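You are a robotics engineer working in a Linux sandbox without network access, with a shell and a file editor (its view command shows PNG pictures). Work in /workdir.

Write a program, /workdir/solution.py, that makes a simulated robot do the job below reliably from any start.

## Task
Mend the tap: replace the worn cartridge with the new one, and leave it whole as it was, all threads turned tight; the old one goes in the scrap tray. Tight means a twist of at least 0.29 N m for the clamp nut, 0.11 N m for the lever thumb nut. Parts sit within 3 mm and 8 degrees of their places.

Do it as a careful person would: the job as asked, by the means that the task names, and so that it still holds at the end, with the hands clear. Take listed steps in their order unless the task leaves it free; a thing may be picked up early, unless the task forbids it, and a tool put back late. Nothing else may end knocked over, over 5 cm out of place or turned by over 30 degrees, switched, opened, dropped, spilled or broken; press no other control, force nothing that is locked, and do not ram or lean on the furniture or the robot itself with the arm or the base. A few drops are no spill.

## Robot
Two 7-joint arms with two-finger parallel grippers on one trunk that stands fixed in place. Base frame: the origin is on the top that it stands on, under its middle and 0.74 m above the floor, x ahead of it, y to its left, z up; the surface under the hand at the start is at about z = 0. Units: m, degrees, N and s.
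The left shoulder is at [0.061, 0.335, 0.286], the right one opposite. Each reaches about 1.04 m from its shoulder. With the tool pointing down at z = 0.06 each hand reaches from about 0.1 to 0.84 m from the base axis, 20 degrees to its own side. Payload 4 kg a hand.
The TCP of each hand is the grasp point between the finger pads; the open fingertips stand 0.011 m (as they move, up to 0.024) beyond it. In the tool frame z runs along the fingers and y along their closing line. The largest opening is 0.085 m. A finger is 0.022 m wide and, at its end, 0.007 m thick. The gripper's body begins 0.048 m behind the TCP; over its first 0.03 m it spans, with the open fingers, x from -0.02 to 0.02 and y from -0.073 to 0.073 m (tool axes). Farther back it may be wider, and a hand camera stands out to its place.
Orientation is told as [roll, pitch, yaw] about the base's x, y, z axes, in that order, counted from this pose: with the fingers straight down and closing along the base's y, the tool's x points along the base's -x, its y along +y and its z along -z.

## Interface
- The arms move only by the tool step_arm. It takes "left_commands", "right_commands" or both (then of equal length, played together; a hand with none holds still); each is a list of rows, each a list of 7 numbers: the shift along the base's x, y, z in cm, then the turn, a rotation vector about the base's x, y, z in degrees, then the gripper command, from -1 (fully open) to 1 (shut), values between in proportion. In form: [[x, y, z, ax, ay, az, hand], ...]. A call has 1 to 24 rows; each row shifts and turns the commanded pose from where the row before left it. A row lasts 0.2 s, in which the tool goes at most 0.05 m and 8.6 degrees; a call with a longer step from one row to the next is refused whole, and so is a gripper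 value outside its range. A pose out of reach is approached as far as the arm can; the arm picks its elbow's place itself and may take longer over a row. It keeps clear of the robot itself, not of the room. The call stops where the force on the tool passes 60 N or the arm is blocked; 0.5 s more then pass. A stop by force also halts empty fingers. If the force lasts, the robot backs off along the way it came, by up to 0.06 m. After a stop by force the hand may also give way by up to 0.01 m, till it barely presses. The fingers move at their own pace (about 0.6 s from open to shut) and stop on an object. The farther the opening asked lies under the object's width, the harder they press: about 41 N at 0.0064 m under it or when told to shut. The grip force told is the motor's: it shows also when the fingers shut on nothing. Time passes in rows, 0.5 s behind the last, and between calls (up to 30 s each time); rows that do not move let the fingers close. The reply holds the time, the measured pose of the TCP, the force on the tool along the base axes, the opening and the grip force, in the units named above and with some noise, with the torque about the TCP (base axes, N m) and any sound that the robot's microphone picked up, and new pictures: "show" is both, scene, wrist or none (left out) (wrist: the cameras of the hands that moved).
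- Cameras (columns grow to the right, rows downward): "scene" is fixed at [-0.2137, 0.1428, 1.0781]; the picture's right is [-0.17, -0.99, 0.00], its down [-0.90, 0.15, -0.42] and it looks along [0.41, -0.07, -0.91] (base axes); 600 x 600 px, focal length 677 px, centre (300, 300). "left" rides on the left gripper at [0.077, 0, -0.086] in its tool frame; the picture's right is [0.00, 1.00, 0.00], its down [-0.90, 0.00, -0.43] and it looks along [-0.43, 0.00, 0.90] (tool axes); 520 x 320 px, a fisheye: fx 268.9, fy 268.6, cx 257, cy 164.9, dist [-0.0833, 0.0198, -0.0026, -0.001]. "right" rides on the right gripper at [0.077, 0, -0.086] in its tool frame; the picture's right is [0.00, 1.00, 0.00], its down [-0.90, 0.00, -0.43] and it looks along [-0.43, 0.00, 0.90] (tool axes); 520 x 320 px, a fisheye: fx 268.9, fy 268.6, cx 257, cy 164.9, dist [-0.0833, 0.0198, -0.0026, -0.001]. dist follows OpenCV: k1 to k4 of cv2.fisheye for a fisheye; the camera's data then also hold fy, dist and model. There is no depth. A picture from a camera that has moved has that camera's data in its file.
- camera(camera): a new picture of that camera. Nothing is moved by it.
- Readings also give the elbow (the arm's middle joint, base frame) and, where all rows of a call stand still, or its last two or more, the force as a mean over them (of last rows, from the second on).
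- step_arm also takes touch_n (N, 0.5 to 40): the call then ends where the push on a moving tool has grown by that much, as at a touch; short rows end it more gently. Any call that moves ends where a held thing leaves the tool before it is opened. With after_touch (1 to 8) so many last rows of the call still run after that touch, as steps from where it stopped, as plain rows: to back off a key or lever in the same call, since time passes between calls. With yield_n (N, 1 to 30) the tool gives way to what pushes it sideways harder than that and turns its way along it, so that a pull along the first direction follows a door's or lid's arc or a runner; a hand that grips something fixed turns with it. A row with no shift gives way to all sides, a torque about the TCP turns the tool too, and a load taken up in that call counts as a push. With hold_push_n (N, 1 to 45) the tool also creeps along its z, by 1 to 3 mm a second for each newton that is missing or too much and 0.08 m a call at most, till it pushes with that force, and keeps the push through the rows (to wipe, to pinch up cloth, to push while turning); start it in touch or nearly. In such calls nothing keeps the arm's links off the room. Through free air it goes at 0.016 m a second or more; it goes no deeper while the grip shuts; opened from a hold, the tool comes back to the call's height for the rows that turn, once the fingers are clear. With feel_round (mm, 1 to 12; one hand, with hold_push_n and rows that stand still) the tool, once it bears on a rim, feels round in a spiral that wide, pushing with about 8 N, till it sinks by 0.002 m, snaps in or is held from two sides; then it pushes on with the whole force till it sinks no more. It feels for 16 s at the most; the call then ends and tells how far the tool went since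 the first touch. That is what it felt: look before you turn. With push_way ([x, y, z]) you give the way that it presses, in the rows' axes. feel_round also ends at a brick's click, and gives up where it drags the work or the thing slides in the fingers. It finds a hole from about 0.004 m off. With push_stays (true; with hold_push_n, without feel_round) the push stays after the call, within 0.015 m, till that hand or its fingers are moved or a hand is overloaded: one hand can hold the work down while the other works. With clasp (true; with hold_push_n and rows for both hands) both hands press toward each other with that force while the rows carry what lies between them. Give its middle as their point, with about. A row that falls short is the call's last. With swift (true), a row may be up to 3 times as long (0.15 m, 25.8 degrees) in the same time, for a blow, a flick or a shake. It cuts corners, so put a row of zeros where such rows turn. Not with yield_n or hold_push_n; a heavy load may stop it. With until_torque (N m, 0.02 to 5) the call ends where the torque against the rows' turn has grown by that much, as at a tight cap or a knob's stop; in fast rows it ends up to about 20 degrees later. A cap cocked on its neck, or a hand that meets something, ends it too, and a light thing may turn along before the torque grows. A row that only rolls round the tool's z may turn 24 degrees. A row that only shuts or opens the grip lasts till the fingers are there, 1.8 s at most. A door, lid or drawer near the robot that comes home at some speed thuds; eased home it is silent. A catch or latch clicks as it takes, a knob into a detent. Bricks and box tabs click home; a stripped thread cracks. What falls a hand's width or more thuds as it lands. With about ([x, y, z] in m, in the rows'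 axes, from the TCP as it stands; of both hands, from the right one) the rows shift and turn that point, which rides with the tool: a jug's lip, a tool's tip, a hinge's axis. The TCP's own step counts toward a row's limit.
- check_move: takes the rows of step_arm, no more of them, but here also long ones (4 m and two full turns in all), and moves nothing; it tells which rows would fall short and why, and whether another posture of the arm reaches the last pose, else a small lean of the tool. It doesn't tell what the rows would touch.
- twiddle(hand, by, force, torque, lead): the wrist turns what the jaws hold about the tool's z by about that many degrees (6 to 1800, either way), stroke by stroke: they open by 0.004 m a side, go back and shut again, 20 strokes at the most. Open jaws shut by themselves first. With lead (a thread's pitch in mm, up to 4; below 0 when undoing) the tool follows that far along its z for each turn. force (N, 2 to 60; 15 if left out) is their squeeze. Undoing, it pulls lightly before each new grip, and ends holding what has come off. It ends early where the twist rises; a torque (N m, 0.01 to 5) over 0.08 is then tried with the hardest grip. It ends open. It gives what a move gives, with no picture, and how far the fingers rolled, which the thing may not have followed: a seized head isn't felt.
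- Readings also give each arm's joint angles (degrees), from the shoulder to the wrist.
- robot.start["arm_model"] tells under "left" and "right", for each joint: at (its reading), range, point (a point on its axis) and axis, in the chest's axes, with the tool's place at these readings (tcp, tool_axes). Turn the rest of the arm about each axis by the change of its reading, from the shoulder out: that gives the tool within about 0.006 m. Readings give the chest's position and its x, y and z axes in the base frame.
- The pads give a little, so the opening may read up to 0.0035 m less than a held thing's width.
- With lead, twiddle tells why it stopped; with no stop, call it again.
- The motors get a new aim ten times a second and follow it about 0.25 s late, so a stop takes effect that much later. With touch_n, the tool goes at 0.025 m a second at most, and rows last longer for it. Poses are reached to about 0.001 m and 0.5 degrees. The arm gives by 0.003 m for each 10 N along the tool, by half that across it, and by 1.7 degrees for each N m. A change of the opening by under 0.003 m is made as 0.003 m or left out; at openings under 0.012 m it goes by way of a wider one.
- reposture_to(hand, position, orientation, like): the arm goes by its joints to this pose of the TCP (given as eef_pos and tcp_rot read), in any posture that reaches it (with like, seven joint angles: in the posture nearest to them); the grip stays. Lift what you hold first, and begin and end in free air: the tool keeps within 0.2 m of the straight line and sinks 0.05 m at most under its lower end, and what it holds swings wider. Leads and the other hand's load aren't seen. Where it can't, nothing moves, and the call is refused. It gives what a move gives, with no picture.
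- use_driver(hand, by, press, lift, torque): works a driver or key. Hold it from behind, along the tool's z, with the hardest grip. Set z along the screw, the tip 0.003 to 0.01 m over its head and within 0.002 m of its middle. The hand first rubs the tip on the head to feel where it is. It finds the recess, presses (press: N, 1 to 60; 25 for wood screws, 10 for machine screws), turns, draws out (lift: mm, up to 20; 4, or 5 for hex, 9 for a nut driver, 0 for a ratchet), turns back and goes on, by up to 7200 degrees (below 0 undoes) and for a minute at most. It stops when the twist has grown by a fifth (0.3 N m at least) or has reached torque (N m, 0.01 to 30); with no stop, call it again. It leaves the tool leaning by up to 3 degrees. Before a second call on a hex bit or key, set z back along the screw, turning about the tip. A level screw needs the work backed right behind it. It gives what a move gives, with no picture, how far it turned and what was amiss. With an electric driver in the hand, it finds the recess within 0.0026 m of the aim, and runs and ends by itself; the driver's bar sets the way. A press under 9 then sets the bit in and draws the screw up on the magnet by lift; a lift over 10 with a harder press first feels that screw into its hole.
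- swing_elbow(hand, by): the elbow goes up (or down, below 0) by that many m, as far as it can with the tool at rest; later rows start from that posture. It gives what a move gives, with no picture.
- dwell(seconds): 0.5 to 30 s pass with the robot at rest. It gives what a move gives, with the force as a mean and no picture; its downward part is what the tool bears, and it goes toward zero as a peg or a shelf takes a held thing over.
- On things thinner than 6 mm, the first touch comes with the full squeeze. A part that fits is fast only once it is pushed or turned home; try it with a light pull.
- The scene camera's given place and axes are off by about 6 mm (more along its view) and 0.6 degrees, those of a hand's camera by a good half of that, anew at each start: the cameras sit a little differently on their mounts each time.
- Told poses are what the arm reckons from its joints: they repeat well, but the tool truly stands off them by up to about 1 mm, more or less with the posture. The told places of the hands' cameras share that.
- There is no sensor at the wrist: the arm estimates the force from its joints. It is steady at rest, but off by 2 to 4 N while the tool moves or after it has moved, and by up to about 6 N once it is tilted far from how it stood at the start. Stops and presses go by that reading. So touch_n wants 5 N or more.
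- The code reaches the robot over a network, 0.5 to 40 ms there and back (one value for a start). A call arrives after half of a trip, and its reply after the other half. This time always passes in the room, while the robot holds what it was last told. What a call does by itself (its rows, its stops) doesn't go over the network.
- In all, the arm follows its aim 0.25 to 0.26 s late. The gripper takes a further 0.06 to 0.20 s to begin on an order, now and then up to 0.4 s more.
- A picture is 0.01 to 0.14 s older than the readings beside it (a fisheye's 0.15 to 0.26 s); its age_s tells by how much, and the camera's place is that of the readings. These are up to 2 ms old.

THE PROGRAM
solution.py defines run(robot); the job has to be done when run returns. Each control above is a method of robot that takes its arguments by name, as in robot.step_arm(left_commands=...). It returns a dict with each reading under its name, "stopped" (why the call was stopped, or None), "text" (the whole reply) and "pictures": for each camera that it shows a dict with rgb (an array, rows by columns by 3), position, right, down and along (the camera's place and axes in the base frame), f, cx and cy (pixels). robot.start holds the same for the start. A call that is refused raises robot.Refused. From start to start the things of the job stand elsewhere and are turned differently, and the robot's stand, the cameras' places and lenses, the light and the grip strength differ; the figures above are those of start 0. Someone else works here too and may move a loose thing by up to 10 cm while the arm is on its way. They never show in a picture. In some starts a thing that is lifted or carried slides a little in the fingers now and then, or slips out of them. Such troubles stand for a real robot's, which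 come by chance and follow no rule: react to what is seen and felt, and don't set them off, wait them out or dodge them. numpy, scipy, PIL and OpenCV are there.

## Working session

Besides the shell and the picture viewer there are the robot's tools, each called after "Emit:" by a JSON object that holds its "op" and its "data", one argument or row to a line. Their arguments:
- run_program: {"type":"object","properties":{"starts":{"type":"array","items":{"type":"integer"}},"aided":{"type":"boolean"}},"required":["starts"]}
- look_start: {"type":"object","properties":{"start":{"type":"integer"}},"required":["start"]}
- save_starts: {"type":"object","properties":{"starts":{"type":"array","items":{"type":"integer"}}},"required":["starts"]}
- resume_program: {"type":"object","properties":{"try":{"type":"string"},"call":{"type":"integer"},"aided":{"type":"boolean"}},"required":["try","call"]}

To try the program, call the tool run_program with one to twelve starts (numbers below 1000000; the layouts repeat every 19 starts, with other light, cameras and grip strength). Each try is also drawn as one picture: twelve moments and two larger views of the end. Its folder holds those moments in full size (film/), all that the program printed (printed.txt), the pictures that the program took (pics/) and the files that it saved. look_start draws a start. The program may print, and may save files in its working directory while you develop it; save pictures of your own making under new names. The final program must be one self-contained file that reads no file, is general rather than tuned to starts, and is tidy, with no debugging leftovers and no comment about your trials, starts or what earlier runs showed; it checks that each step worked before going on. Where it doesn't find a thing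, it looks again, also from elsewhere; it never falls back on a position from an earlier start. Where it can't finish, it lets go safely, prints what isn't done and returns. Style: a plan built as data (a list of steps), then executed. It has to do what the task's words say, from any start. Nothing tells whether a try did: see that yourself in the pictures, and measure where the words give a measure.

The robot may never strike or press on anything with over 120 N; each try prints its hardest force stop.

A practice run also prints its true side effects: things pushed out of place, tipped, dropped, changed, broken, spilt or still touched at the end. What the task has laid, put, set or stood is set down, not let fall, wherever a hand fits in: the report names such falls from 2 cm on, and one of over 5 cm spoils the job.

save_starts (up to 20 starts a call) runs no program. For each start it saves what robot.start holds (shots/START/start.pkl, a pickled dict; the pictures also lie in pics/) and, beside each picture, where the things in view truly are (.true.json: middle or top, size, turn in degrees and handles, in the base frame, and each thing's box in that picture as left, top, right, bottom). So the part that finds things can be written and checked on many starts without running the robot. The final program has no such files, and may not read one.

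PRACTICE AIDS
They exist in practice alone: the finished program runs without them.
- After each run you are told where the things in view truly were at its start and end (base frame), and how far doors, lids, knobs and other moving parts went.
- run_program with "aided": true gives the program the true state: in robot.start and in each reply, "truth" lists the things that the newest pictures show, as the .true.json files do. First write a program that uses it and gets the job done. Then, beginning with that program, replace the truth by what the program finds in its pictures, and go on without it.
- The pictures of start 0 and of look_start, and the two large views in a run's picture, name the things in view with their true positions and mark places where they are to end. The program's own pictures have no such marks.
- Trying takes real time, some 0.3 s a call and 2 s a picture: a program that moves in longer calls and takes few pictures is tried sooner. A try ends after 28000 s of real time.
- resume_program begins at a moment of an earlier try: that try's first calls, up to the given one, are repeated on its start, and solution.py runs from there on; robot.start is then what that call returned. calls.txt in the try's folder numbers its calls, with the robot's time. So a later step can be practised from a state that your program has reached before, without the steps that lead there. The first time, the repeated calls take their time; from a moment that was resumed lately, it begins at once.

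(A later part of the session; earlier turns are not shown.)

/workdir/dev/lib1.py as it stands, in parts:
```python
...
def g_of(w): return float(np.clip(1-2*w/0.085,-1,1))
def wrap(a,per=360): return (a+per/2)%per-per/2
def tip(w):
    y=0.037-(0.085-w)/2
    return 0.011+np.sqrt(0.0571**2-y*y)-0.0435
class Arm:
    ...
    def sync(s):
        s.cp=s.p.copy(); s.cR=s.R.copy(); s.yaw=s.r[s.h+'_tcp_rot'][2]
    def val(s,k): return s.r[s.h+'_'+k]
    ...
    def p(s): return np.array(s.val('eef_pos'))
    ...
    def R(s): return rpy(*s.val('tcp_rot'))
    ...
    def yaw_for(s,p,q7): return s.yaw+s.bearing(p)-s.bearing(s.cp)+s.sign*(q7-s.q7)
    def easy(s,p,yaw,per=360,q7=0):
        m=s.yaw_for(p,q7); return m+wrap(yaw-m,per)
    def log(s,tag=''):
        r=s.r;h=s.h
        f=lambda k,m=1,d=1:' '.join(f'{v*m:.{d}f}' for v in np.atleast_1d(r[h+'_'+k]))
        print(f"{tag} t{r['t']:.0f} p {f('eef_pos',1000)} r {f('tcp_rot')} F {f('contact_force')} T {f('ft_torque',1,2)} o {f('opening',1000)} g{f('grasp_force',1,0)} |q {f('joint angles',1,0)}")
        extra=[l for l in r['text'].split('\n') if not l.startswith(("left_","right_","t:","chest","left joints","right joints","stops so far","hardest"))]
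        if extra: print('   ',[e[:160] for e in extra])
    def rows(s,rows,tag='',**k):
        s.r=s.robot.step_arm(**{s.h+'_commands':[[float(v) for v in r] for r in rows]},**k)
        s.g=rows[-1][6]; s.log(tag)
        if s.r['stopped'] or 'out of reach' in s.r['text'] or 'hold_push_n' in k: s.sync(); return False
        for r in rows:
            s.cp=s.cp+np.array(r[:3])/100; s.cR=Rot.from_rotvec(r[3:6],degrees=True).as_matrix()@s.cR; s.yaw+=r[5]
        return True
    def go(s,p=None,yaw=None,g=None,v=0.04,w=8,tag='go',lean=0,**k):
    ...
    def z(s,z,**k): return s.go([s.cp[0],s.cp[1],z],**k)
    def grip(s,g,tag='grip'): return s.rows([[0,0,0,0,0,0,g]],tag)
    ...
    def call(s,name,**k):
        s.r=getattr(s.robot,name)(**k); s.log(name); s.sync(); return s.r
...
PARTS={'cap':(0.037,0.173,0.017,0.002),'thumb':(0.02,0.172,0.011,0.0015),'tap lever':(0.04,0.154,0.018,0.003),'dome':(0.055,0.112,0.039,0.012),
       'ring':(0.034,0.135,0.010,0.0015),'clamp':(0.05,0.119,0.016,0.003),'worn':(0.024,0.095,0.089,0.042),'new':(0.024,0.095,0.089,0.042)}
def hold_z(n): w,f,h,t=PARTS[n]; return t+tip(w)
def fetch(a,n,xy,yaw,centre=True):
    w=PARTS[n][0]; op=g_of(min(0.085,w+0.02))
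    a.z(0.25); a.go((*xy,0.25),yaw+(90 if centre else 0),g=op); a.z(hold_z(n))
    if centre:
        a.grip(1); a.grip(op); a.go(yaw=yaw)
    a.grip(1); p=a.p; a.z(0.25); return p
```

Emit:
{"op": "resume_program", "data": {
  "try": "runs/018_start10",
  "call": 460,
  "aided": true
}}

```text
start 10: the program ran to its end; ended at 729 s after 94 calls; force stops 0; side effects: wr tap thumb is still touched; picture: runs/019_start10/film.png
truly, at the start (base frame, m): new cartridge middle [0.194, 0.137, 0.044], turned -50.0 degrees; tap lever middle [0.295, 0.23, 0.163], turned -90.0 degrees; tap dome middle [0.325, 0.23, 0.131], turned -90.0 degrees; lever cap middle [0.325, 0.23, 0.181], turned -90.0 degrees; scrap tray top [0.196, -0.109, 0.004], turned -120.0 degrees; leaflet middle [0.605, 0.162, 0.133], turned -92.0 degrees; scrap tray middle [0.196, -0.109, 0.018], turned -120.0 degrees
truly, at the end (base frame, m): new cartridge middle [0.325, 0.23, 0.139], turned -90.0 degrees; tap lever middle [0.295, 0.231, 0.163], turned -91.0 degrees; tap dome middle [0.325, 0.23, 0.133], turned -90.0 degrees; lever thumb nut middle [0.325, 0.23, 0.177], turned 81.0 degrees; lever cap middle [0.42, 0.08, 0.009], turned -90.0 degrees; worn cartridge middle [0.197, -0.109, 0.048], turned -90.0 degrees; scrap tray top [0.196, -0.109, 0.004], turned -120.0 degrees; leaflet middle [0.605, 0.162, 0.133], turned -92.0 degrees; scrap tray middle [0.196, -0.109, 0.018], turned -120.0 degrees
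grip 200.9 38.1 0.0 [-0.5  0.9 -1.1] 0.0197 49.7 107.0 [0.172, 0.183] []
t 200.9 32.1 -0.08 [ 1.1  0.  -0.5] 0.0197 49.9 104.0 [0.172, 0.183] []
t 200.9 26.2 0.01 [ 0.5  0.3 -1.1] 0.0191 50.1 100.0 [0.172, 0.183] []
t 200.9 20.3 0.12 [-0.1  0.2 -1.1] 0.0191 49.6 96.0 [0.172, 0.183] []
t 200.9 14.5 0.19 [1.7 0.8 0.1] 0.0191 49.7 91.0 [0.172, 0.183] []
t 200.9 8.6 0.14 [ 0.4 -0.1  0.8] 0.0197 49.9 87.0 [0.172, 0.183] []
t 200.8 2.4 0.12 [-0.4  0.7  0.3] 0.0197 50.0 83.0 [0.172, 0.183] []
t 200.8 -3.6 -0.01 [-2.3  0.6 -0.3] 0.02 49.2 83.0 [0.172, 0.183] []
t 200.8 -9.9 -0.06 [1.6 0.7 0.6] 0.02 49.4 83.0 [0.172, 0.183] []
t 200.8 -15.8 -0.17 [ 0.4  0.5 -0.1] 0.0197 49.8 83.0 [0.172, 0.183] []
t 200.4 -21.7 0.11 [0.1 0.7 0.6] 0.0191 49.7 83.0 [0.172, 0.183] []
t 200.5 -27.7 0.2 [ 0.4  0.1 -1.5] 0.0197 49.3 83.0 [0.172, 0.183] []
t 200.5 -33.4 0.05 [-1.2  2.8 -1.8] 0.02 49.8 83.0 [0.172, 0.183] []
t 200.5 -39.7 -0.17 [ 1.3 -0.1 -1.1] 0.02 50.1 83.0 [0.172, 0.183] []
t 200.5 -45.7 -0.03 [ 0.6  1.5 -0.1] 0.0197 50.0 83.0 [0.172, 0.183] []
t 200.5 -51.8 -0.18 [ 0.3  0.6 -1.1] 0.0191 49.9 83.0 [0.172, 0.183] []
t 200.5 -57.6 0.15 [ 1.3  0.9 -1.4] 0.0197 50.3 82.0 [0.172, 0.183] []
t 200.4 -63.5 0.15 [ 2.2 -1.1 -0.1] 0.02 50.0 82.0 [0.172, 0.183] []
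t 200.4 -69.7 0.12 [ 1.3  1.  -0.7] 0.02 49.8 82.0 [0.172, 0.183] []
t 200.3 -76.0 -0.27 [ 1.6  1.5 -1.6] 0.0197 49.7 82.0 [0.172, 0.183] []
t 200.3 -81.6 0.03 [ 2.1 -1.  -1. ] 0.0191 49.7 82.0 [0.172, 0.183] []
t 200.3 -87.4 0.22 [ 0.3 -3.1 -3.1] 0.0197 49.8 82.0 [0.172, 0.183] []
t 200.4 -93.7 0.01 [ 0.1  0.6 -3.6] 0.02 49.4 81.0 [0.172, 0.183] []
t 200.6 -99.9 0.0 [ 1.2 -0.5 -4.4] 0.02 50.2 81.0 [0.172, 0.183] []
t 200.7 -105.9 -0.09 [ 1.8  0.3 -0.7] 0.0197 49.3 81.0 [0.172, 0.183] []
t 200.8 -111.8 0.07 [ 0.6 -0.2 -0.9] 0.0197 50.0 81.0 [0.172, 0.183] []
t 200.9 -117.4 0.14 [ 0.9  0.9 -1.4] 0.0197 50.2 81.0 [0.172, 0.183] []
t 201.0 -123.6 0.14 [-0.5  0.  -0.3] 0.02 49.3 81.0 [0.172, 0.183] []
t 201.1 -129.8 0.02 [-0.2  0.5 -1. ] 0.02 49.6 81.0 [0.172, 0.183] []
t 201.3 -135.8 -0.02 [ 2.2  1.5 -1.4] 0.02 49.3 81.0 [0.172, 0.183] []
t 201.4 -141.9 -0.01 [-0.5 -0.2 -0.9] 0.0197 49.6 81.0 [0.172, 0.183] []
```

```bash
cd /workdir; cat dev/lib1.py > solution.py; cat >> solution.py <<'E'
def run(robot):
    a=Arm(robot,'right'); X,Y=0.325,0.23; a.g=1
    a.log=lambda t='':None
    def rep(t,n='thumb'):
        P=a.robot.camera(camera='right'); th=[x for x in P['truth'] if n in x['name']][0]
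        print(t,a.r['t'],np.round(a.p*1000,1),a.val('tcp_rot'),a.val('ft_torque')[2],a.F,a.val('opening'),a.val('grasp_force'),th['yaw'],th['foot_top_z'],[l[:300] for l in a.r['text'].split('\n') if not l.startswith(("left_","right_","t:","chest","left joints","right joints","stops so far","hardest"))])
    a.grip(g_of(0.03)); a.go(yaw=a.yaw_for(a.cp,0)); a.grip(1); a.go(yaw=a.yaw+120,w=20); rep('loosened')
    a.call('twiddle',hand='right',by=360,force=40,torque=0.2,lead=0.8); rep('tw'); print([k for k in a.r if not k.startswith(('left','right'))])
    a.call('twiddle',hand='right',by=90,force=40,torque=0.2,lead=0.8); rep('tw')
    a.call('twiddle',hand='right',by=90,force=40,torque=0.15,lead=0.8); rep('tw')
    a.call('twiddle',hand='right',by=90,force=60,torque=0.5,lead=0.8); rep('tw')
    a.go((X,Y,0.25),-90,g=g_of(0.05))
    fetch(a,'cap',(0.42,0.08),-90); a.go((X,Y,0.25)); H=hold_z('cap'); a.z(H+0.19); a.z(H+0.168,v=0.001,touch_n=5); rep('touch','cap')
    for f in (10,20,30,40):
        a.rows([[0,0,0,0,0,0,1]]*6,hold_push_n=f); rep(f,'cap')
    a.z(a.cp[2]+0.003); rep('up','cap')
    a.z(a.cp[2]+0.002); rep('up','cap')
    a.z(a.cp[2]+0.002); rep('up','cap')
E
```

```text
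(no output)
```

Emit:
{"op": "resume_program", "data": {
  "try": "runs/018_start10",
  "call": 460,
  "aided": true
}}

```text
start 10: the program ran to its end; ended at 732 s after 40 calls; force stops 0; side effects: wr tap lever is still touched; wr tap cap is still touched; picture: runs/020_start10/film.png
truly, at the start (base frame, m): new cartridge middle [0.194, 0.137, 0.044], turned -50.0 degrees; tap lever middle [0.295, 0.23, 0.163], turned -90.0 degrees; tap dome middle [0.325, 0.23, 0.131], turned -90.0 degrees; lever cap middle [0.325, 0.23, 0.181], turned -90.0 degrees; scrap tray top [0.196, -0.109, 0.004], turned -120.0 degrees; leaflet middle [0.605, 0.162, 0.133], turned -92.0 degrees; scrap tray middle [0.196, -0.109, 0.018], turned -120.0 degrees
truly, at the end (base frame, m): tap lever middle [0.295, 0.23, 0.163], turned -90.0 degrees; tap dome middle [0.325, 0.23, 0.133], turned -90.0 degrees; lever cap middle [0.325, 0.23, 0.181], turned -90.0 degrees; worn cartridge middle [0.197, -0.109, 0.048], turned -90.0 degrees; scrap tray top [0.196, -0.109, 0.004], turned -120.0 degrees; leaflet middle [0.605, 0.162, 0.133], turned -92.0 degrees; scrap tray middle [0.196, -0.109, 0.018], turned -120.0 degrees
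loosened 653.3 [325.6 229.9 201. ] [0.2, 0.1, 23.3] -0.06 [ 0.4 -0.4  0.1] 0.0197 49.4 -135.0 [0.172, 0.183] []
tw 669.3 [325.8 229.6 200.5] [0.0, 0.1, -48.3] -0.05 [1.5 0.2 0.2] 0.0293 0.0 86.0 [0.172, 0.183] ['fingers rolled: 121.0', 'strokes: 3', 'stopped: the twist at the wrist rose to the torque asked for']
['stopped', 'text', 't', 'chest position', 'chest axes', 'fingers rolled', 'strokes', 'truth', 'pictures']
tw 681.1 [325.6 229.9 200.4] [0.0, 0.1, -52.2] -0.06 [-0.5  0.6 -2. ] 0.0293 0.1 84.0 [0.172, 0.183] ['fingers rolled: 2.0', 'strokes: 2', 'stopped: the twist at the wrist rose to the torque asked for']
tw 692.5 [325.5 230.  200.2] [0.1, 0.1, -53.5] -0.05 [ 0.4 -0.2  0.1] 0.0293 0.0 83.0 [0.172, 0.183] ['fingers rolled: 1.0', 'strokes: 2', 'stopped: the twist at the wrist rose to the torque asked for']
tw 701.2 [325.7 229.6 199.8] [-0.1, -0.1, -143.4] -0.1 [ 0.   0.7 -1. ] 0.0293 0.0 81.0 [0.172, 0.183] ['fingers rolled: 90.0', 'strokes: 2']
touch 722.9 [325.8 230.2 206.1] [0.0, 0.0, -90.1] 0.07 [ 2.  -1.4 -0.2] 0.0368 49.9 -90.0 [0.181, 0.198] ["stopped in row 14 (right hand): the force on the tool changed by as much as was asked; the commanded pose now lies on the row's line, as far along as the tool got"]
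10 724.6 [326.  230.  198.6] [0.1, 0.3, -90.1] -0.05 [ 0.  -4.1  9.4] 0.0368 49.6 -90.0 [0.174, 0.191] []
20 726.4 [325.7 229.7 196.5] [0.2, 0.4, -90.1] -0.09 [-1.7 -9.3 19.1] 0.0368 49.6 -90.0 [0.173, 0.19] ['heard: snap']
30 728.1 [325.5 230.6 194.6] [0.2, 0.7, -90.1] -0.06 [ -3.2 -11.6  29.5] 0.0368 48.9 -90.0 [0.173, 0.19] []
40 729.9 [325.4 230.6 194.5] [0.2, 0.8, -90.1] -0.04 [ -4.9 -15.2  40.6] 0.0368 49.4 -90.0 [0.173, 0.19] []
up 730.6 [325.5 230.8 194.5] [0.1, 0.4, -90.1] 0.01 [ -4.8 -13.4  34.7] 0.0368 49.6 -90.0 [0.173, 0.19] []
up 731.4 [325.5 230.8 194.5] [0.1, 0.3, -90.1] -0.01 [ -4.9 -13.3  33.5] 0.0368 49.8 -90.0 [0.173, 0.19] []
up 732.1 [325.5 230.9 194.5] [0.1, 0.3, -90.1] -0.02 [ -4.4 -12.4  30.7] 0.0368 50.1 -90.0 [0.173, 0.19] []
```

```bash
cd /workdir; ls runs/011_start10/pics | head; cat runs/011_start10/pics/$(ls runs/011_start10/pics | grep json | sed -n 5p); du -sh runs/011_start10; df -h . | tail -1; python - <<'E'
import json,pickle
S={}
for s in range(39):
    for c in ['scene','left','right']:
        for t in json.load(open(f'shots/{s}/pics/000_{c}.true.json'))['things']:
            if 'centre' in t: S.setdefault(t['name'],set()).add((tuple(t['size']),tuple(t['foot_top_z'])))
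for k,v in S.items(): print(k,v)
st=pickle.load(open('shots/0/start.pkl','rb'))
print(st.keys()); print({k:v for k,v in st['pictures']['right'].items() if k!='rgb'})
for s in range(0,39,3):
    P=pickle.load(open(f'shots/{s}/start.pkl','rb'))['pictures']['right']; print(s,P['f'],P['fy'],P['cx'],P['cy'],P['dist'],P['rgb'].shape)
print(st['arm_model']['right'])
E
```

```text
000_left.json
000_left.png
000_right.json
000_right.png
000_scene.json
000_scene.png
005_right.json
005_right.png
011_right.json
011_right.png
{"position": [0.3262, 0.3059, 0.3375], "right": [1.0, -0.0004, 0.0005], "down": [-0.0005, -0.9037, 0.4281], "along": [0.0002, -0.4281, -0.9037], "f": 268.9, "cx": 257.0, "cy": 164.9, "fy": 268.6, "dist": [-0.0833, 0.0198, -0.0026, -0.001], "model": "fisheye", "age_s": 0.184}29M	runs/011_start10
/dev/vda        252G  1.7G   80G   3% /
new cartridge {((0.042, 0.035, 0.088), (0.0, 0.089))}
tap lever {((0.04, 0.1, 0.018), (0.154, 0.172))}
tap dome {((0.055, 0.055, 0.038), (0.112, 0.151))}
lever cap {((0.037, 0.037, 0.017), (0.173, 0.19))}
leaflet {((0.42, 0.193, 0.265), (0.0, 0.265))}
masking tape {((0.112, 0.112, 0.025), (0.0, 0.025))}
scrap tray {((0.14, 0.14, 0.035), (0.0, 0.035))}
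dict_keys(['stopped', 'text', 't', 'left_eef_pos', 'left_tcp_rot', 'left_contact_force', 'left_ft_torque', 'left_opening', 'left_grasp_force', 'left_joint angles', 'left_elbow', 'right_eef_pos', 'right_tcp_rot', 'right_contact_force', 'right_ft_torque', 'right_opening', 'right_grasp_force', 'right_joint angles', 'right_elbow', 'chest position', 'chest axes', 'pictures', 'arm_model'])
{'position': array([ 0.296 , -0.0531,  0.5382]), 'right': array([-2.e-04,  1.e+00, -6.e-04]), 'down': array([9.029e-01, 5.000e-04, 4.298e-01]), 'along': array([ 4.298e-01, -4.000e-04, -9.029e-01]), 'f': 268.9, 'cx': 257.0, 'cy': 164.9, 'fy': 268.6, 'dist': array([-0.0833,  0.0198, -0.0026, -0.001 ]), 'model': 'fisheye', 'age_s': 0.184}
0 268.9 268.6 257.0 164.9 [-0.0833  0.0198 -0.0026 -0.001 ] (320, 520, 3)
3 268.9 268.6 257.0 164.9 [-0.0833  0.0198 -0.0026 -0.001 ] (320, 520, 3)
6 268.9 268.6 257.0 164.9 [-0.0833  0.0198 -0.0026 -0.001 ] (320, 520, 3)
9 268.9 268.6 257.0 164.9 [-0.0833  0.0198 -0.0026 -0.001 ] (320, 520, 3)
12 268.9 268.6 257.0 164.9 [-0.0833  0.0198 -0.0026 -0.001 ] (320, 520, 3)
15 268.9 268.6 257.0 164.9 [-0.0833  0.0198 -0.0026 -0.001 ] (320, 520, 3)
18 268.9 268.6 257.0 164.9 [-0.0833  0.0198 -0.0026 -0.001 ] (320, 520, 3)
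21 268.9 268.6 257.0 164.9 [-0.0833  0.0198 -0.0026 -0.001 ] (320, 520, 3)
24 268.9 268.6 257.0 164.9 [-0.0833  0.0198 -0.0026 -0.001 ] (320, 520, 3)
27 268.9 268.6 257.0 164.9 [-0.0833  0.0198 -0.0026 -0.001 ] (320, 520, 3)
30 268.9 268.6 257.0 164.9 [-0.0833  0.0198 -0.0026 -0.001 ] (320, 520, 3)
33 268.9 268.6 257.0 164.9 [-0.0833  0.0198 -0.0026 -0.001 ] (320, 520, 3)
36 268.9 268.6 257.0 164.9 [-0.0833  0.0198 -0.0026 -0.001 ] (320, 520, 3)
{'at': [41.06, 15.35, -0.54, 61.9, 0.15, 102.72, 138.46], 'range': [[-175.0, 175.0], [-126.0, 126.0], [-175.0, 175.0], [2.0, 145.0], [-175.0, 175.0], [-117.0, 117.0], [-175.0, 175.0]], 'point': [[0.06, -0.33, -0.1283], [0.0635, -0.3341, 0.0], [0.1097, -0.3023, 0.2029], [0.1475, -0.2609, 0.4058], [0.2954, -0.1213, 0.4518], [0.3726, -0.0527, 0.4752], [0.3725, -0.0525, 0.3077]], 'axis': [[0.0, 0.0, 1.0], [-0.6568, 0.754, 0.0], [-0.1996, -0.1739, -0.9643], [-0.6636, 0.7481, 0.0025], [-0.73, -0.6469, -0.2207], [-0.6632, 0.7484, 0.0], [-0.0004, -0.0003, 1.0]], 'slides': [False, False, False, False, False, False, False], 'tcp': [0.3726, -0.0525, 0.1657], 'tool_axes': [[-1.0, -0.0002, -0.0004], [-0.0002, 1.0, 0.0003], [0.0004, 0.0003, -1.0]]}
```

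```bash
cd /workdir; cat dev/lib1.py > solution.py; cat >> solution.py <<'E'
def run(robot):
    a=Arm(robot,'right'); X,Y=0.325,0.23; a.g=1
    a.log=lambda t='':None
    H=hold_z('thumb')
    def rep(t,n='thumb'):
        P=a.robot.camera(camera='right'); th=[x for x in P['truth'] if n in x['name']][0]
        print(t,a.r['t'],np.round((a.p-[X,Y,H])*1000,1),a.F,th['centre'],th['tilt'],[l[:200] for l in a.r['text'].split('\n') if not l.startswith(("left_","right_","t:","chest","left joints","right joints","stops so far","hardest"))])
    for dx,dy in [(1.5,0),(0,1.5),(-2.2,0),(0,-2.2),(2,2),(0,0)]:
        a.go((X+dx/1000,Y+dy/1000,H+0.190)); a.sync(); a.go((X+dx/1000,Y+dy/1000,H+0.1845)); rep('above')
        a.rows([[0,0,0,0,0,0,1]]*3,hold_push_n=8,feel_round=4); rep('felt')
        a.z(a.cp[2]+0.006,v=0.003);rep('up'); a.z(a.cp[2]+0.012,v=0.003); a.sync()
E
```

```text
(no output)
```

Emit:
{"op": "resume_program", "data": {
  "try": "runs/015_start10",
  "call": 372,
  "aided": true
}}

```text
start 10: the program ran to its end; ended at 579 s after 48 calls; force stops 0; side effects: wr tap thumb is still touched; picture: runs/021_start10/film.png
truly, at the start (base frame, m): new cartridge middle [0.194, 0.137, 0.044], turned -50.0 degrees; tap lever middle [0.295, 0.23, 0.163], turned -90.0 degrees; tap dome middle [0.325, 0.23, 0.131], turned -90.0 degrees; lever cap middle [0.325, 0.23, 0.181], turned -90.0 degrees; scrap tray top [0.196, -0.109, 0.004], turned -120.0 degrees; leaflet middle [0.605, 0.162, 0.133], turned -92.0 degrees; scrap tray middle [0.196, -0.109, 0.018], turned -120.0 degrees
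truly, at the end (base frame, m): new cartridge middle [0.325, 0.23, 0.139], turned -90.0 degrees; tap lever middle [0.295, 0.23, 0.162], turned -90.0 degrees; tap dome middle [0.325, 0.23, 0.133], turned -90.0 degrees; lever thumb nut middle [0.325, 0.229, 0.199], turned -135.0 degrees; lever cap middle [0.42, 0.08, 0.009], turned -90.0 degrees; worn cartridge middle [0.197, -0.109, 0.048], turned -90.0 degrees; scrap tray top [0.196, -0.109, 0.004], turned -120.0 degrees; leaflet middle [0.605, 0.162, 0.133], turned -92.0 degrees; scrap tray middle [0.196, -0.109, 0.018], turned -120.0 degrees
[-0.9  0.3  0.2] [0.327, 0.23, 0.19] 0 []
felt 530.8 [  0.9  -0.5 174.9] [ 0.2  0.8 -1.1] [0.325, 0.23, 0.181] 0 ['the right tool went since the first touch: [-0.0011, -0.0008, -0.0072]', 'stopped in row 3 (right hand): it sank and bears again, or is held from two sides; the commanded pose is now the measured one']
up 531.9 [  0.8  -0.6 180.7] [ 0.7 -0.1 -1.4] [0.325, 0.23, 0.187] 0 []
above 534.9 [  0.2   1.7 185.3] [-0.3 -0.1 -0.8] [0.324, 0.232, 0.191] 0 []
felt 538.4 [  0.9  -0.4 174.9] [ 0.3 -0.8  0.4] [0.325, 0.23, 0.181] 0 ['the right tool went since the first touch: [0.0005, -0.0016, -0.0072]', 'stopped in row 3 (right hand): it sank and bears again, or is held from two sides; the commanded pose is now the measured one']
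up 539.6 [  0.7  -0.3 181.2] [ 0.7 -0.2 -0.2] [0.325, 0.23, 0.187] 0 []
above 542.6 [ -2.4   0.4 184.5] [ 1.3  0.7 -1.2] [0.322, 0.231, 0.19] 0 []
felt 547.6 [  0.5  -0.3 174.7] [ 0.5 -0.5 -0.8] [0.325, 0.23, 0.181] 0 ['the right tool went since the first touch: [0.0026, -0.0009, -0.0086]', 'stopped in row 3 (right hand): it sank and bears again, or is held from two sides; the commanded pose is now the measured one']
up 548.8 [  0.6  -0.4 181.1] [ 0.8 -0.5 -0.3] [0.325, 0.23, 0.187] 0 []
above 551.9 [  0.   -2.9 184.7] [ 0.6  0.5 -1.1] [0.324, 0.228, 0.191] 1 []
felt 554.5 [  0.6  -0.7 174.3] [1.3 0.5 1.8] [0.325, 0.23, 0.181] 0 ['the right tool went since the first touch: [0.0003, 0.0005, -0.0065]', 'stopped in row 3 (right hand): it sank and bears again, or is held from two sides; the commanded pose is now the measured one']
up 555.7 [  0.4  -0.7 181.1] [ 1.6 -0.2 -1.7] [0.325, 0.23, 0.187] 0 []
above 558.7 [  2.3   2.2 184. ] [1.4 0.  0.2] [0.327, 0.233, 0.19] 0 []
felt 565.6 [  0.5  -0.6 174.2] [1.3 1.6 0.1] [0.325, 0.23, 0.181] 0 ['the right tool went since the first touch: [-0.0018, -0.0031, -0.0088]', 'stopped in row 3 (right hand): it sank and bears again, or is held from two sides; the commanded pose is now the measured one']
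up 566.7 [  1.   -0.9 180.6] [ 0.9 -0.1 -0.7] [0.325, 0.23, 0.187] 1 []
above 569.7 [  0.8   0.2 184.7] [ 1.1 -0.8 -0.5] [0.325, 0.231, 0.191] 1 []
felt 575.9 [  0.5  -0.4 174.1] [-0.3  1.1  0.2] [0.325, 0.23, 0.181] 0 ['the right tool went since the first touch: [0.0, -0.0004, -0.0001]', 'stopped in row 3 (right hand): it sank and bears again, or is held from two sides; the commanded pose is now the measured one']
up 577.0 [ 6.000e-01 -1.000e-01  1.797e+02] [ 0.8 -0.2 -2.4] [0.325, 0.23, 0.186] 0 []
```

```bash
cd /workdir; cat dev/lib1.py > solution.py; cat >> solution.py <<'E'
def run(robot):
    a=Arm(robot,'right'); X,Y=0.325,0.23; a.g=1
    a.log=lambda t='':None
    H=hold_z('new'); y0=a.yaw
    def rep(t,n='new'):
        P=a.robot.camera(camera='right'); th=[x for x in P['truth'] if n in x['name']][0]
        print(t,round(a.r['t']),np.round((a.p-[X,Y,H])*1000,1),a.val('tcp_rot')[2],a.F,th['centre'],th['yaw'],th['tilt'],[l[:100] for l in a.r['text'].split('\n') if not l.startswith(("left_","right_","t:","chest","left joints","right joints","stops so far","hardest"))])
    for dx,dy,dw in [(0,0,0),(0,0,3),(0,0,-3),(0,0,6),(0,0,-6),(0,0,10),(0,0,-10),(0,0,15),(0,0,-15),(0,0,25)]:
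        a.go((X+dx/1000,Y+dy/1000,H+0.140),y0+dw); a.z(H+0.130,v=0.003,touch_n=5)
        a.z(H+0.092,v=0.003,touch_n=6); rep(dw)
        a.z(H+0.14,v=0.01); a.sync()
    for dx,dy,dw in [(0,1.5,0),(0,-1.5,0),(0,2.5,0),(0,-2.5,0),(2.5,0,0)]:
        a.go((X+dx/1000,Y+dy/1000,H+0.140),y0+dw); a.sync(); a.go((X+dx/1000,Y+dy/1000,H+0.132),y0+dw); rep('above')
        a.rows([[0,0,0,0,0,0,1]]*3,hold_push_n=6,feel_round=4); rep('felt')
        a.z(H+0.14,v=0.01); a.sync(); rep('up')
E
```

```text
(no output)
```

Emit:
{"op": "resume_program", "data": {
  "try": "runs/011_start10",
  "call": 188,
  "aided": true
}}

```text
start 10: the program ran to its end; ended at 456 s after 85 calls; force stops 0; side effects: wr cartridge is still touched; picture: runs/022_start10/film.png
truly, at the start (base frame, m): new cartridge middle [0.194, 0.137, 0.044], turned -50.0 degrees; tap lever middle [0.295, 0.23, 0.163], turned -90.0 degrees; tap dome middle [0.325, 0.23, 0.131], turned -90.0 degrees; lever cap middle [0.325, 0.23, 0.181], turned -90.0 degrees; scrap tray top [0.196, -0.109, 0.004], turned -120.0 degrees; leaflet middle [0.605, 0.162, 0.133], turned -92.0 degrees; scrap tray middle [0.196, -0.109, 0.018], turned -120.0 degrees
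truly, at the end (base frame, m): new cartridge middle [0.315, 0.234, 0.181], turned -87.0 degrees; heat stop ring middle [0.321, 0.06, 0.005], turned -90.0 degrees; tap lever middle [0.392, -0.1, 0.009], turned -90.0 degrees; clamp nut middle [0.319, -0.028, 0.008], turned 43.0 degrees; tap dome middle [0.419, -0.199, 0.019], turned -90.0 degrees; lever thumb nut middle [0.421, -0.007, 0.006], turned -134.0 degrees; lever cap middle [0.42, 0.08, 0.009], turned -90.0 degrees; worn cartridge middle [0.197, -0.109, 0.048], turned -90.0 degrees; scrap tray top [0.196, -0.109, 0.004], turned -120.0 degrees; leaflet middle [0.605, 0.162, 0.133], turned -92.0 degrees; scrap tray middle [0.196, -0.109, 0.018], turned -120.0 degrees
0.0 [ 0.  -0.5  0.8] [0.325, 0.229, 0.143] -100.0 0 ['stopped in row 13 (right hand): the force on the tool changed by as much as was asked; the commanded']
15 347 [ 0.3  0.7 98.6] -75.3 [ 1.1 -0.7  0.1] [0.325, 0.229, 0.143] -75.0 0 ['stopped in row 13 (right hand): the force on the tool changed by as much as was asked; the commanded']
-15 354 [ 0.4  0.5 98.6] -105.0 [2.3 0.8 0.8] [0.324, 0.229, 0.143] -105.0 0 ['stopped in row 13 (right hand): the force on the tool changed by as much as was asked; the commanded']
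25 362 [-0.3  0.5 98.5] -65.3 [-0.2 -1.2  1.4] [0.325, 0.229, 0.143] -65.0 0 ['stopped in row 13 (right hand): the force on the tool changed by as much as was asked; the commanded']
above 366 [  0.3   1.2 131.6] -89.9 [ 0.5 -0.4 -0.5] [0.325, 0.23, 0.176] -90.0 0 []
felt 374 [ 0.5  0.1 94.8] -89.3 [1.  0.3 0.4] [0.325, 0.229, 0.14] -89.0 1 ['the right tool went since the first touch: [-0.0001, -0.0018, 0.0002]', 'stopped in row 3 (right hand): it sank and bears again, or is held from two sides; the commanded pos']
up 375 [  0.4  -0.5 140.1] -89.3 [ 1.1 -1.5 -0.9] [0.325, 0.228, 0.184] -89.0 0 []
above 377 [  0.2  -1.7 131.6] -90.2 [-0.8 -0.6 -2.3] [0.324, 0.227, 0.176] -90.0 1 []
felt 399 [ 0.6  0.6 94.6] -89.3 [-0.1 -0.5  7.2] [0.325, 0.23, 0.139] -89.0 0 ['the right tool went since the first touch: [0.0001, 0.0007, -0.0003]']
up 400 [  0.3   1.2 134.6] -89.2 [ 1.1 -1.4 -2.1] [0.325, 0.23, 0.179] -89.0 0 []
above 402 [  0.4   2.7 132. ] -90.2 [-0.5  0.1 -1. ] [0.325, 0.231, 0.177] -90.0 0 []
felt 422 [ 0.   1.4 94.6] -88.7 [ 6.6 -2.4  5.8] [0.324, 0.23, 0.139] -89.0 1 ['the right tool went since the first touch: [-0.0006, -0.001, 0.0]']
up 423 [ -7.2   2.  135.8] -88.4 [ 0.7  0.2 -1.9] [0.317, 0.231, 0.181] -88.0 1 []
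above 425 [ -0.2  -2.2 132. ] -89.9 [ 0.5  0.3 -1.9] [0.324, 0.227, 0.177] -90.0 0 []
felt 430 [ 0.7  1.  94.8] -89.9 [ 1.3 -0.6 -0.7] [0.325, 0.23, 0.14] -90.0 1 ['the right tool went since the first touch: [0.0005, 0.0016, -0.031]', 'stopped in row 3 (right hand): it sank and bears again, or is held from two sides; the commanded pos']
up 431 [  0.6   1.4 139.9] -89.9 [ 0.2 -0.9 -1.9] [0.325, 0.23, 0.185] -90.0 0 []
above 433 [  2.8   0.8 132.1] -90.4 [ 1.  -0.2  0.6] [0.327, 0.229, 0.177] -90.0 0 []
felt 454 [-0.6  2.4 94.6] -89.0 [ 8.  -5.6  5.1] [0.324, 0.231, 0.14] -89.0 1 ['the right tool went since the first touch: [-0.002, 0.0014, 0.0003]']
up 456 [ -9.3   6.  135.7] -88.5 [ 0.3 -0.3 -1.8] [0.315, 0.234, 0.181] -87.0 3 []
```

```bash
cd /workdir; head -12 runs/022_start10/printed.txt | cut -c1-120
```

```text
0 297 [-0.1  0.8 95. ] -90.0 [1.7 1.3 3.5] [0.324, 0.229, 0.139] -90.0 0 []
3 304 [ 0.7  0.2 98.3] -86.9 [ 0.4 -0.4  0.4] [0.325, 0.229, 0.143] -87.0 1 ['stopped in row 13 (right hand): the force 
-3 311 [ 0.5  0.5 98.5] -93.4 [-0.8 -0.3 -1.1] [0.325, 0.229, 0.143] -93.0 0 ['stopped in row 13 (right hand): the force
6 318 [ 0.6  1.  98.6] -84.2 [ 0.4 -1.3  0.9] [0.325, 0.23, 0.143] -84.0 0 ['stopped in row 13 (right hand): the force o
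-6 325 [ 0.4  0.6 98.4] -95.9 [ 0.1 -0.7  1. ] [0.325, 0.229, 0.143] -96.0 0 ['stopped in row 13 (right hand): the force
10 332 [ 0.3  0.8 98.6] -80.1 [ 0.9 -1.   1.1] [0.325, 0.23, 0.143] -80.0 0 ['stopped in row 13 (right hand): the force 
-10 339 [ 0.8  0.5 98.8] -100.0 [ 0.  -0.5  0.8] [0.325, 0.229, 0.143] -100.0 0 ['stopped in row 13 (right hand): the fo
15 347 [ 0.3  0.7 98.6] -75.3 [ 1.1 -0.7  0.1] [0.325, 0.229, 0.143] -75.0 0 ['stopped in row 13 (right hand): the force
-15 354 [ 0.4  0.5 98.6] -105.0 [2.3 0.8 0.8] [0.324, 0.229, 0.143] -105.0 0 ['stopped in row 13 (right hand): the force
25 362 [-0.3  0.5 98.5] -65.3 [-0.2 -1.2  1.4] [0.325, 0.229, 0.143] -65.0 0 ['stopped in row 13 (right hand): the force
above 366 [  0.3   1.2 131.6] -89.9 [ 0.5 -0.4 -0.5] [0.325, 0.23, 0.176] -90.0 0 []
felt 374 [ 0.5  0.1 94.8] -89.3 [1.  0.3 0.4] [0.325, 0.229, 0.14] -89.0 1 ['the right tool went since the first touch: 
```

```bash
cd /workdir; cat > dev/aided1.py <<'E'
import json
LOG=open('log.txt','w')
def L(*a): print(*a,file=LOG,flush=True)
class A(Arm):
    n=0; miny=9
    def log(s,tag=''):
        r=s.r;h=s.h
        f=lambda k,m=1,d=1:' '.join(f'{v*m:.{d}f}' for v in np.atleast_1d(r[h+'_'+k]))
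        extra=[l[:200] for l in r['text'].split('\n') if not l.startswith(("left_","right_","t:","chest","left joints","right joints","stops so far","hardest"))]
        L(f"{tag} t{r['t']:.0f} p {f('eef_pos',1000)} r {f('tcp_rot')} F {f('contact_force')} T {r[h+'_ft_torque'][2]:.2f} o {f('opening',1000)} g{f('grasp_force',1,0)} |q {f('joint angles',1,0)} e {f('elbow',1,2)}",extra or '')
        s.miny=min(s.miny,r[h+'_elbow'][1])
    def pic(s,name,cam=None):
        cam=cam or s.h; s.n+=1
        r=s.robot.camera(camera=cam); P=dict(r['pictures'][cam]); P['tcp']=s.p; P['R']=s.R; P['truth']=r.get('truth'); P['opening']=s.val('opening')
        pickle.dump(P,open(f'{s.n:03d}_{name}.pkl','wb'))
        for t in P['truth']:
            if 'centre' in t:
                o=s.T.get(t['name'])
                if o and t['name']!=s.held and (np.linalg.norm(np.subtract(o['centre'],t['centre']))>0.006): L('  MOVED',t['name'],o['centre'],o['yaw'],t['centre'],t['yaw'],t['tilt'])
                s.T[t['name']]=t
        return P
    def inhand(s,n,tag):
        P=s.pic(tag+'_'+n); t=s.T[FULL[n]]; c=np.array(t['centre'])
        if n=='lever': c=c+0.03*np.array([np.cos(np.radians(t['yaw']+90)),np.sin(np.radians(t['yaw']+90)),0])
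        d=s.R.T@(c-s.p); L('  INHAND',n,tag,np.round(d*1000,1),'yaw',round(wrap(t['yaw']-s.yaw)),'tilt',t['tilt'],'open',s.val('opening')); return d,t
    def free(s): s.cp=s.p.copy(); s.cR=s.R.copy(); s.yaw+=wrap(s.val('tcp_rot')[2]-s.yaw)
    def sync(s):
        y=getattr(s,'yaw',None); Arm.sync(s)
FULL=dict(cap='lever cap',thumb='lever thumb nut',lever='tap lever',dome='tap dome',ring='heat stop ring',clamp='clamp nut',worn='worn cartridge',new='new cartridge',tray='scrap tray')
PARTS['lever']=PARTS['tap lever']
class Stop(Exception): pass
def run(robot):
    try: job(robot)
    except Stop as e: print('STOP',e); L('STOP',e)
def job(robot):
    T={t['name']:t for t in robot.start['truth'] if 'centre' in t}
    b=A(robot,'left'); p=(0.25,0.68,0.40); b.go(p,b.yaw_for(p,np.clip(b.q7,-90,90)),tag='left')
    a=A(robot,'right'); a.r=b.r; a.T=T; a.held=None
    def go(*x,**k):
        ok=a.go(*x,**k)
        if not ok and 'touch_n' not in k and 'until_torque' not in k:
            a.pic('trouble'); a.pic('trouble_scene','scene'); L('  TRUTH',a.held,T.get(a.held))
            if a.held and a.val('grasp_force')>5 and a.val('opening')>0.015 and 'soft' in k.get('tag',''): return
            a.call('dwell',seconds=2); a.pic('trouble'); a.pic('trouble_scene','scene'); L('  TRUTH',a.held,T.get(a.held))
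            raise Stop((k.get('tag'),a.held,a.r['t'],T.get(a.held)))
    def up(z=0.28,**k): go((a.cp[0],a.cp[1],z),**k)
    go((0.30,-0.05,0.38),a.easy((0.3,-0.05),-90),tag='survey'); a.pic('survey1'); a.pic('scene','scene')
    go((0.30,0.12,0.38),0,tag='survey'); a.pic('survey2')
    X,Y=T['lever cap']['centre'][:2]; TAP=np.array([X,Y])
    go((X,Y,0.27),0); a.pic('tap0'); go(yaw=-90); a.pic('tap90'); go(yaw=-180); a.pic('tap180')
    spots={}
    def spot(n):
        g=np.stack(np.meshgrid(np.arange(0.12,0.6,0.01),np.arange(-0.35,0.4,0.01)),-1).reshape(-1,2)
        D=lambda p:np.linalg.norm(g-np.array(p[:2]),axis=1)
        tr=T['scrap tray']; c,s=np.cos(np.radians(tr['yaw'])),np.sin(np.radians(tr['yaw'])); u=np.abs((g-tr['centre'][:2])@np.array([[c,-s],[s,c]]))-0.07
        lf=T['leaflet']; c,s=np.cos(np.radians(lf['yaw'])),np.sin(np.radians(lf['yaw'])); v=np.abs((g-lf['centre'][:2])@np.array([[c,-s],[s,c]]))-[0.21,0.097]
        cl=[D(a.sh)-0.29,0.68-D(a.sh),D(TAP)-0.15,D(TAP-[0.1,0])-0.13,D((0,0))-0.18,D((0.06,0.33))-0.22,np.linalg.norm(np.maximum(u,0),axis=1)-0.065,
            np.linalg.norm(np.maximum(v,0),axis=1)-0.11,D(T['new cartridge']['centre'])-0.12,X+0.25-g[:,0]]+[D(p)-0.09 for p in spots.values()]
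        if n=='lever':
            D2=lambda p:np.linalg.norm(g-[0.06,0]-np.array(p[:2]),axis=1)
            u=np.abs((g-[0.06,0]-tr['centre'][:2])@np.array([[np.cos(np.radians(tr['yaw'])),-np.sin(np.radians(tr['yaw']))],[np.sin(np.radians(tr['yaw'])),np.cos(np.radians(tr['yaw']))]]))-0.07
            cl+=[D2(p)-0.08 for p in spots.values()]+[np.linalg.norm(np.maximum(u,0),axis=1)-0.045,D2(T['new cartridge']['centre'])-0.10]
        m=np.min(cl,0); cost=D(TAP)+20*np.maximum(-m,0); i=np.argmin(cost); L('  SPOT',n,g[i],m[i]); spots[n]=g[i]
        if n=='lever': spots['blade']=g[i]-[0.06,0]
        return g[i]
    def park(n,xy,yaw,floor=0):
        H=hold_z(n)+floor
        go((*xy,a.cp[2]),yaw,tag='carry'); a.inhand(n,'carried'); go((*xy,H+0.012),tag='down'); a.free(); a.inhand(n,'low'); go((*xy,H-0.008),v=0.002,touch_n=5,tag='touch')
        a.held=None; a.grip(g_of(PARTS[n][0]+0.015)); up(0.10); a.free(); a.held=FULL[n]; a.pic('parked_'+n); a.held=None; up()
    def unscrew(n,pitch):
        w=PARTS[n][0]; z=a.cp[2]
        for k in range(10):
            go(yaw=a.yaw_for(a.cp,-120),g=g_of(w+0.012),tag='back'); a.free(); go((X,Y,z)); a.grip(1); z+=pitch*240/360
            go((X,Y,z),a.yaw+240,w=20,tag='turn')
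            z0=a.p[2]; go((X,Y,z+0.004),tag='lift')
            if a.p[2]-z0>0.0025: return
            go((X,Y,z)); a.grip(g_of(w+0.012))
        raise Stop('unscrew')
    for n in ['cap','thumb','lever','dome','ring','clamp','worn']:
        w,f,h,t=PARTS[n]; L('##',n)
        yaw=a.easy((X,Y),{'lever':0}.get(n,-90))
        go((X,Y,0.28),yaw,g=g_of(min(0.085,w+0.02))); a.free(); go((X,Y,f+hold_z(n)+0.03)); a.pic('tap_'+n); go((X,Y,f+hold_z(n))); a.held=FULL[n]
        if n=='thumb': unscrew(n,0.0008)
        elif n=='clamp': unscrew(n,0.0015)
        else: a.grip(1)
        go((X,Y,a.cp[2]+0.02),v=0.004,tag='pull'); up(0.205+hold_z(n),tag='up'); a.free(); a.inhand(n,'lifted')
        xy=spot(n) if n!='worn' else np.array(T['scrap tray']['centre'][:2])
        if n=='worn':
            d=np.linalg.norm(xy-a.sh)
            if d<0.27: xy=xy+(xy-a.sh)/d*min(0.035,0.27-d)
        park(n,xy,a.easy(xy,0 if n=='lever' else -90),0.004*(n=='worn'))
    def where(n):
        t=T[FULL[n]]; c=np.array(t['centre'][:2])
        if n=='lever': return c+0.03*np.array([np.cos(np.radians(t['yaw']+90)),np.sin(np.radians(t['yaw']+90))]),t['yaw']+90
        return c,t['yaw']
    def pick(n):
        w=PARTS[n][0]; op=g_of(min(0.085,w+0.02)); per={'new':180,'lever':360}.get(n,360)
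        for k in range(4):
            xy,yw=where(n); yaw=a.easy(xy,yw if n in('new','lever') else -90,per)
            go((*xy,0.2 if k else 0.28),yaw,g=op,tag='over'); go((*xy,hold_z(n)+(0.07 if n=='new' else 0.06))); a.free(); a.pic('pick_'+n)
            if np.linalg.norm(where(n)[0]-xy)<0.004: break
            up(0.2)
        go((*where(n)[0],hold_z(n))); a.held=FULL[n]; a.grip(1); a.inhand(n,'gripped'); up(0.205+hold_z(n),tag='up'); a.inhand(n,'picked')
        go((X,Y,a.cp[2]),a.easy((X,Y),0 if n=='lever' else -90,per),tag='carry'); a.free(); return a.inhand(n,'brought')
    def screw(n,pitch,tq):
        w=PARTS[n][0]; z=a.cp[2]
        for k in range(10):
            a.grip(g_of(w+0.012)); go(yaw=a.yaw_for(a.cp,120),tag='back'); a.free(); go((X,Y,z)); a.grip(1); z=max(z-pitch*240/360,PARTS[n][1]+hold_z(n))
            go((X,Y,z),a.yaw-240,w=15,tag='turn',until_torque=tq)
            if a.r['stopped'] and k>2 or (n=='thumb' and k>6): break
        a.grip(g_of(w+0.012)); go(yaw=a.yaw_for(a.cp,30),tag='back'); a.free(); go((X,Y,PARTS[n][1]+hold_z(n)))
        a.call('twiddle',hand='right',by=360,force=60,torque={'thumb':0.17,'clamp':0.55}[n],lead=pitch*1000); a.g=g_of(w+0.01)
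    for n in ['new','clamp','ring','dome','lever','thumb','cap']:
        w,f,h,t=PARTS[n]; L('## fit',n); d,tr=pick(n)
        off=a.R@d; H=-off[2]+h/2; xy=TAP-off[:2]
        yaw=a.yaw-wrap(tr['yaw']+90,180) if n in('new','lever') else a.yaw
        top={'new':0.135,'thumb':0.188}.get(n,0.188); seat={'clamp':0.1235,'thumb':0.1755,'cap':0.175,'dome':0.114}.get(n,f)
        go((*xy,H+top),yaw); go((*xy,H+seat-0.004),v=0.002,touch_n=6,tag='insert')
        if a.p[2]-H>seat+0.003:
            if n in ('thumb','lever','ring','clamp'): a.rows([[0,0,0,0,0,0,1]]*3,hold_push_n=8,feel_round=4,tag='feel')
            if n=='new':
                z=a.cp[2]-0.005
                for dy in (2,-2,4,-4,6,-6):
                    go((*xy,z),yaw+dy,tag='sweep')
                    if a.p[2]-H<seat+0.002: break
        if n in('cap','dome'):
            a.rows([[0,0,0,0,0,0,1]]*4,hold_push_n=12,tag='push')
        if n in('thumb','clamp'):
            go(a.cp-[0,0,0.0015],a.yaw-90,w=15,tag='start'); a.cp[2]=a.p[2]; screw(n,{'thumb':0.0008,'clamp':0.0015}[n],{'thumb':0.18,'clamp':0.3}[n])
        a.held=None; a.grip(g_of(w+0.015)); up(a.cp[2]+0.03); a.free()
        if n in('cap','dome'):
            ww={'cap':0.012,'dome':0.031}[n]; zt=f+h+tip(ww)
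            go((X,Y,zt+0.012),g=g_of(ww)); a.grip(g_of(ww)); go((X,Y,zt-0.004),v=0.002,touch_n=6,tag='touchtop')
            a.rows([[0,0,0,0,0,0,a.g]]*8,hold_push_n=40,tag='press'); up(a.cp[2]+0.04); a.free()
        a.held=FULL[n]; a.pic('fitted_'+n); a.held=None; L('  FITTED',T[FULL[n]]); up()
    up(0.36); print('done',round(a.r['t']),'elbow margin',round(a.miny-(Y-0.7),2))
E
cat dev/lib1.py dev/aided1.py > solution.py; python -c "import ast;ast.parse(open('solution.py').read())"
```

```text
(no output)
```

Emit:
{"op": "run_program", "data": {
  "starts": [0,9],
  "aided": true
}}

```text
start 0: the program ran to its end; ended at 456 s after 315 calls; force stops 0; side effects: none; picture: runs/023_start0/film.png
truly, at the start (base frame, m): new cartridge middle [0.097, 0.1, 0.044], turned -7.0 degrees; tap lever middle [0.195, 0.13, 0.163], turned -90.0 degrees; tap dome middle [0.225, 0.13, 0.131], turned -90.0 degrees; lever cap middle [0.225, 0.13, 0.181], turned -90.0 degrees; scrap tray top [0.273, -0.185, 0.004], turned -116.0 degrees; leaflet middle [0.498, 0.252, 0.133], turned -87.0 degrees; masking tape middle [0.53, 0.73, 0.013], turned -90.0 degrees
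truly, at the end (base frame, m): new cartridge middle [0.225, 0.13, 0.139], turned 91.0 degrees; tap lever middle [0.32, -0.06, 0.009], turned -89.0 degrees; tap dome middle [0.225, 0.13, 0.131], turned -90.0 degrees; lever thumb nut middle [0.28, 0.27, 0.006], turned 6.0 degrees; lever cap middle [0.22, -0.02, 0.009], turned -90.0 degrees; worn cartridge middle [0.283, -0.179, 0.048], turned -90.0 degrees; scrap tray top [0.273, -0.185, 0.004], turned -116.0 degrees; leaflet middle [0.498, 0.252, 0.133], turned -87.0 degrees; scrap tray middle [0.273, -0.185, 0.018], turned -116.0 degrees
STOP (None, None, 456.2, None)

start 9: the program ran to its end; ended at 46 s after 42 calls; force stops 0; side effects: wr tap thumb is still touched; picture: runs/023_start9/film.png
truly, at the start (base frame, m): new cartridge middle [0.141, 0.085, 0.044], turned 65.0 degrees; tap lever middle [0.145, 0.23, 0.163], turned -90.0 degrees; tap dome middle [0.175, 0.23, 0.131], turned -90.0 degrees; lever cap middle [0.175, 0.23, 0.181], turned -90.0 degrees; scrap tray top [0.195, -0.069, 0.004], turned 141.0 degrees; leaflet middle [0.432, 0.245, 0.133], turned -86.0 degrees; scrap tray middle [0.195, -0.069, 0.018], turned 141.0 degrees; masking tape middle [0.48, 0.83, 0.013], turned -90.0 degrees
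truly, at the end (base frame, m): new cartridge middle [0.141, 0.085, 0.044], turned 65.0 degrees; tap lever middle [0.145, 0.23, 0.163], turned -90.0 degrees; tap dome middle [0.175, 0.23, 0.131], turned -90.0 degrees; lever thumb nut middle [0.175, 0.23, 0.178], turned 92.0 degrees; lever cap middle [0.37, -0.079, 0.009], turned -90.0 degrees; worn cartridge middle [0.175, 0.23, 0.139], turned -90.0 degrees; scrap tray top [0.195, -0.069, 0.004], turned 141.0 degrees; leaflet middle [0.432, 0.245, 0.133], turned -86.0 degrees; scrap tray middle [0.195, -0.069, 0.018], turned 141.0 degrees
STOP ('turn', 'lever thumb nut', 46.4, {'name': 'lever thumb nut', 'centre': [0.175, 0.23, 0.178], 'size': [0.02, 0.02, 0.011], 'yaw': 92.0, 'tilt': 0, 'foot_top_z': [0.172, 0.183]})
```

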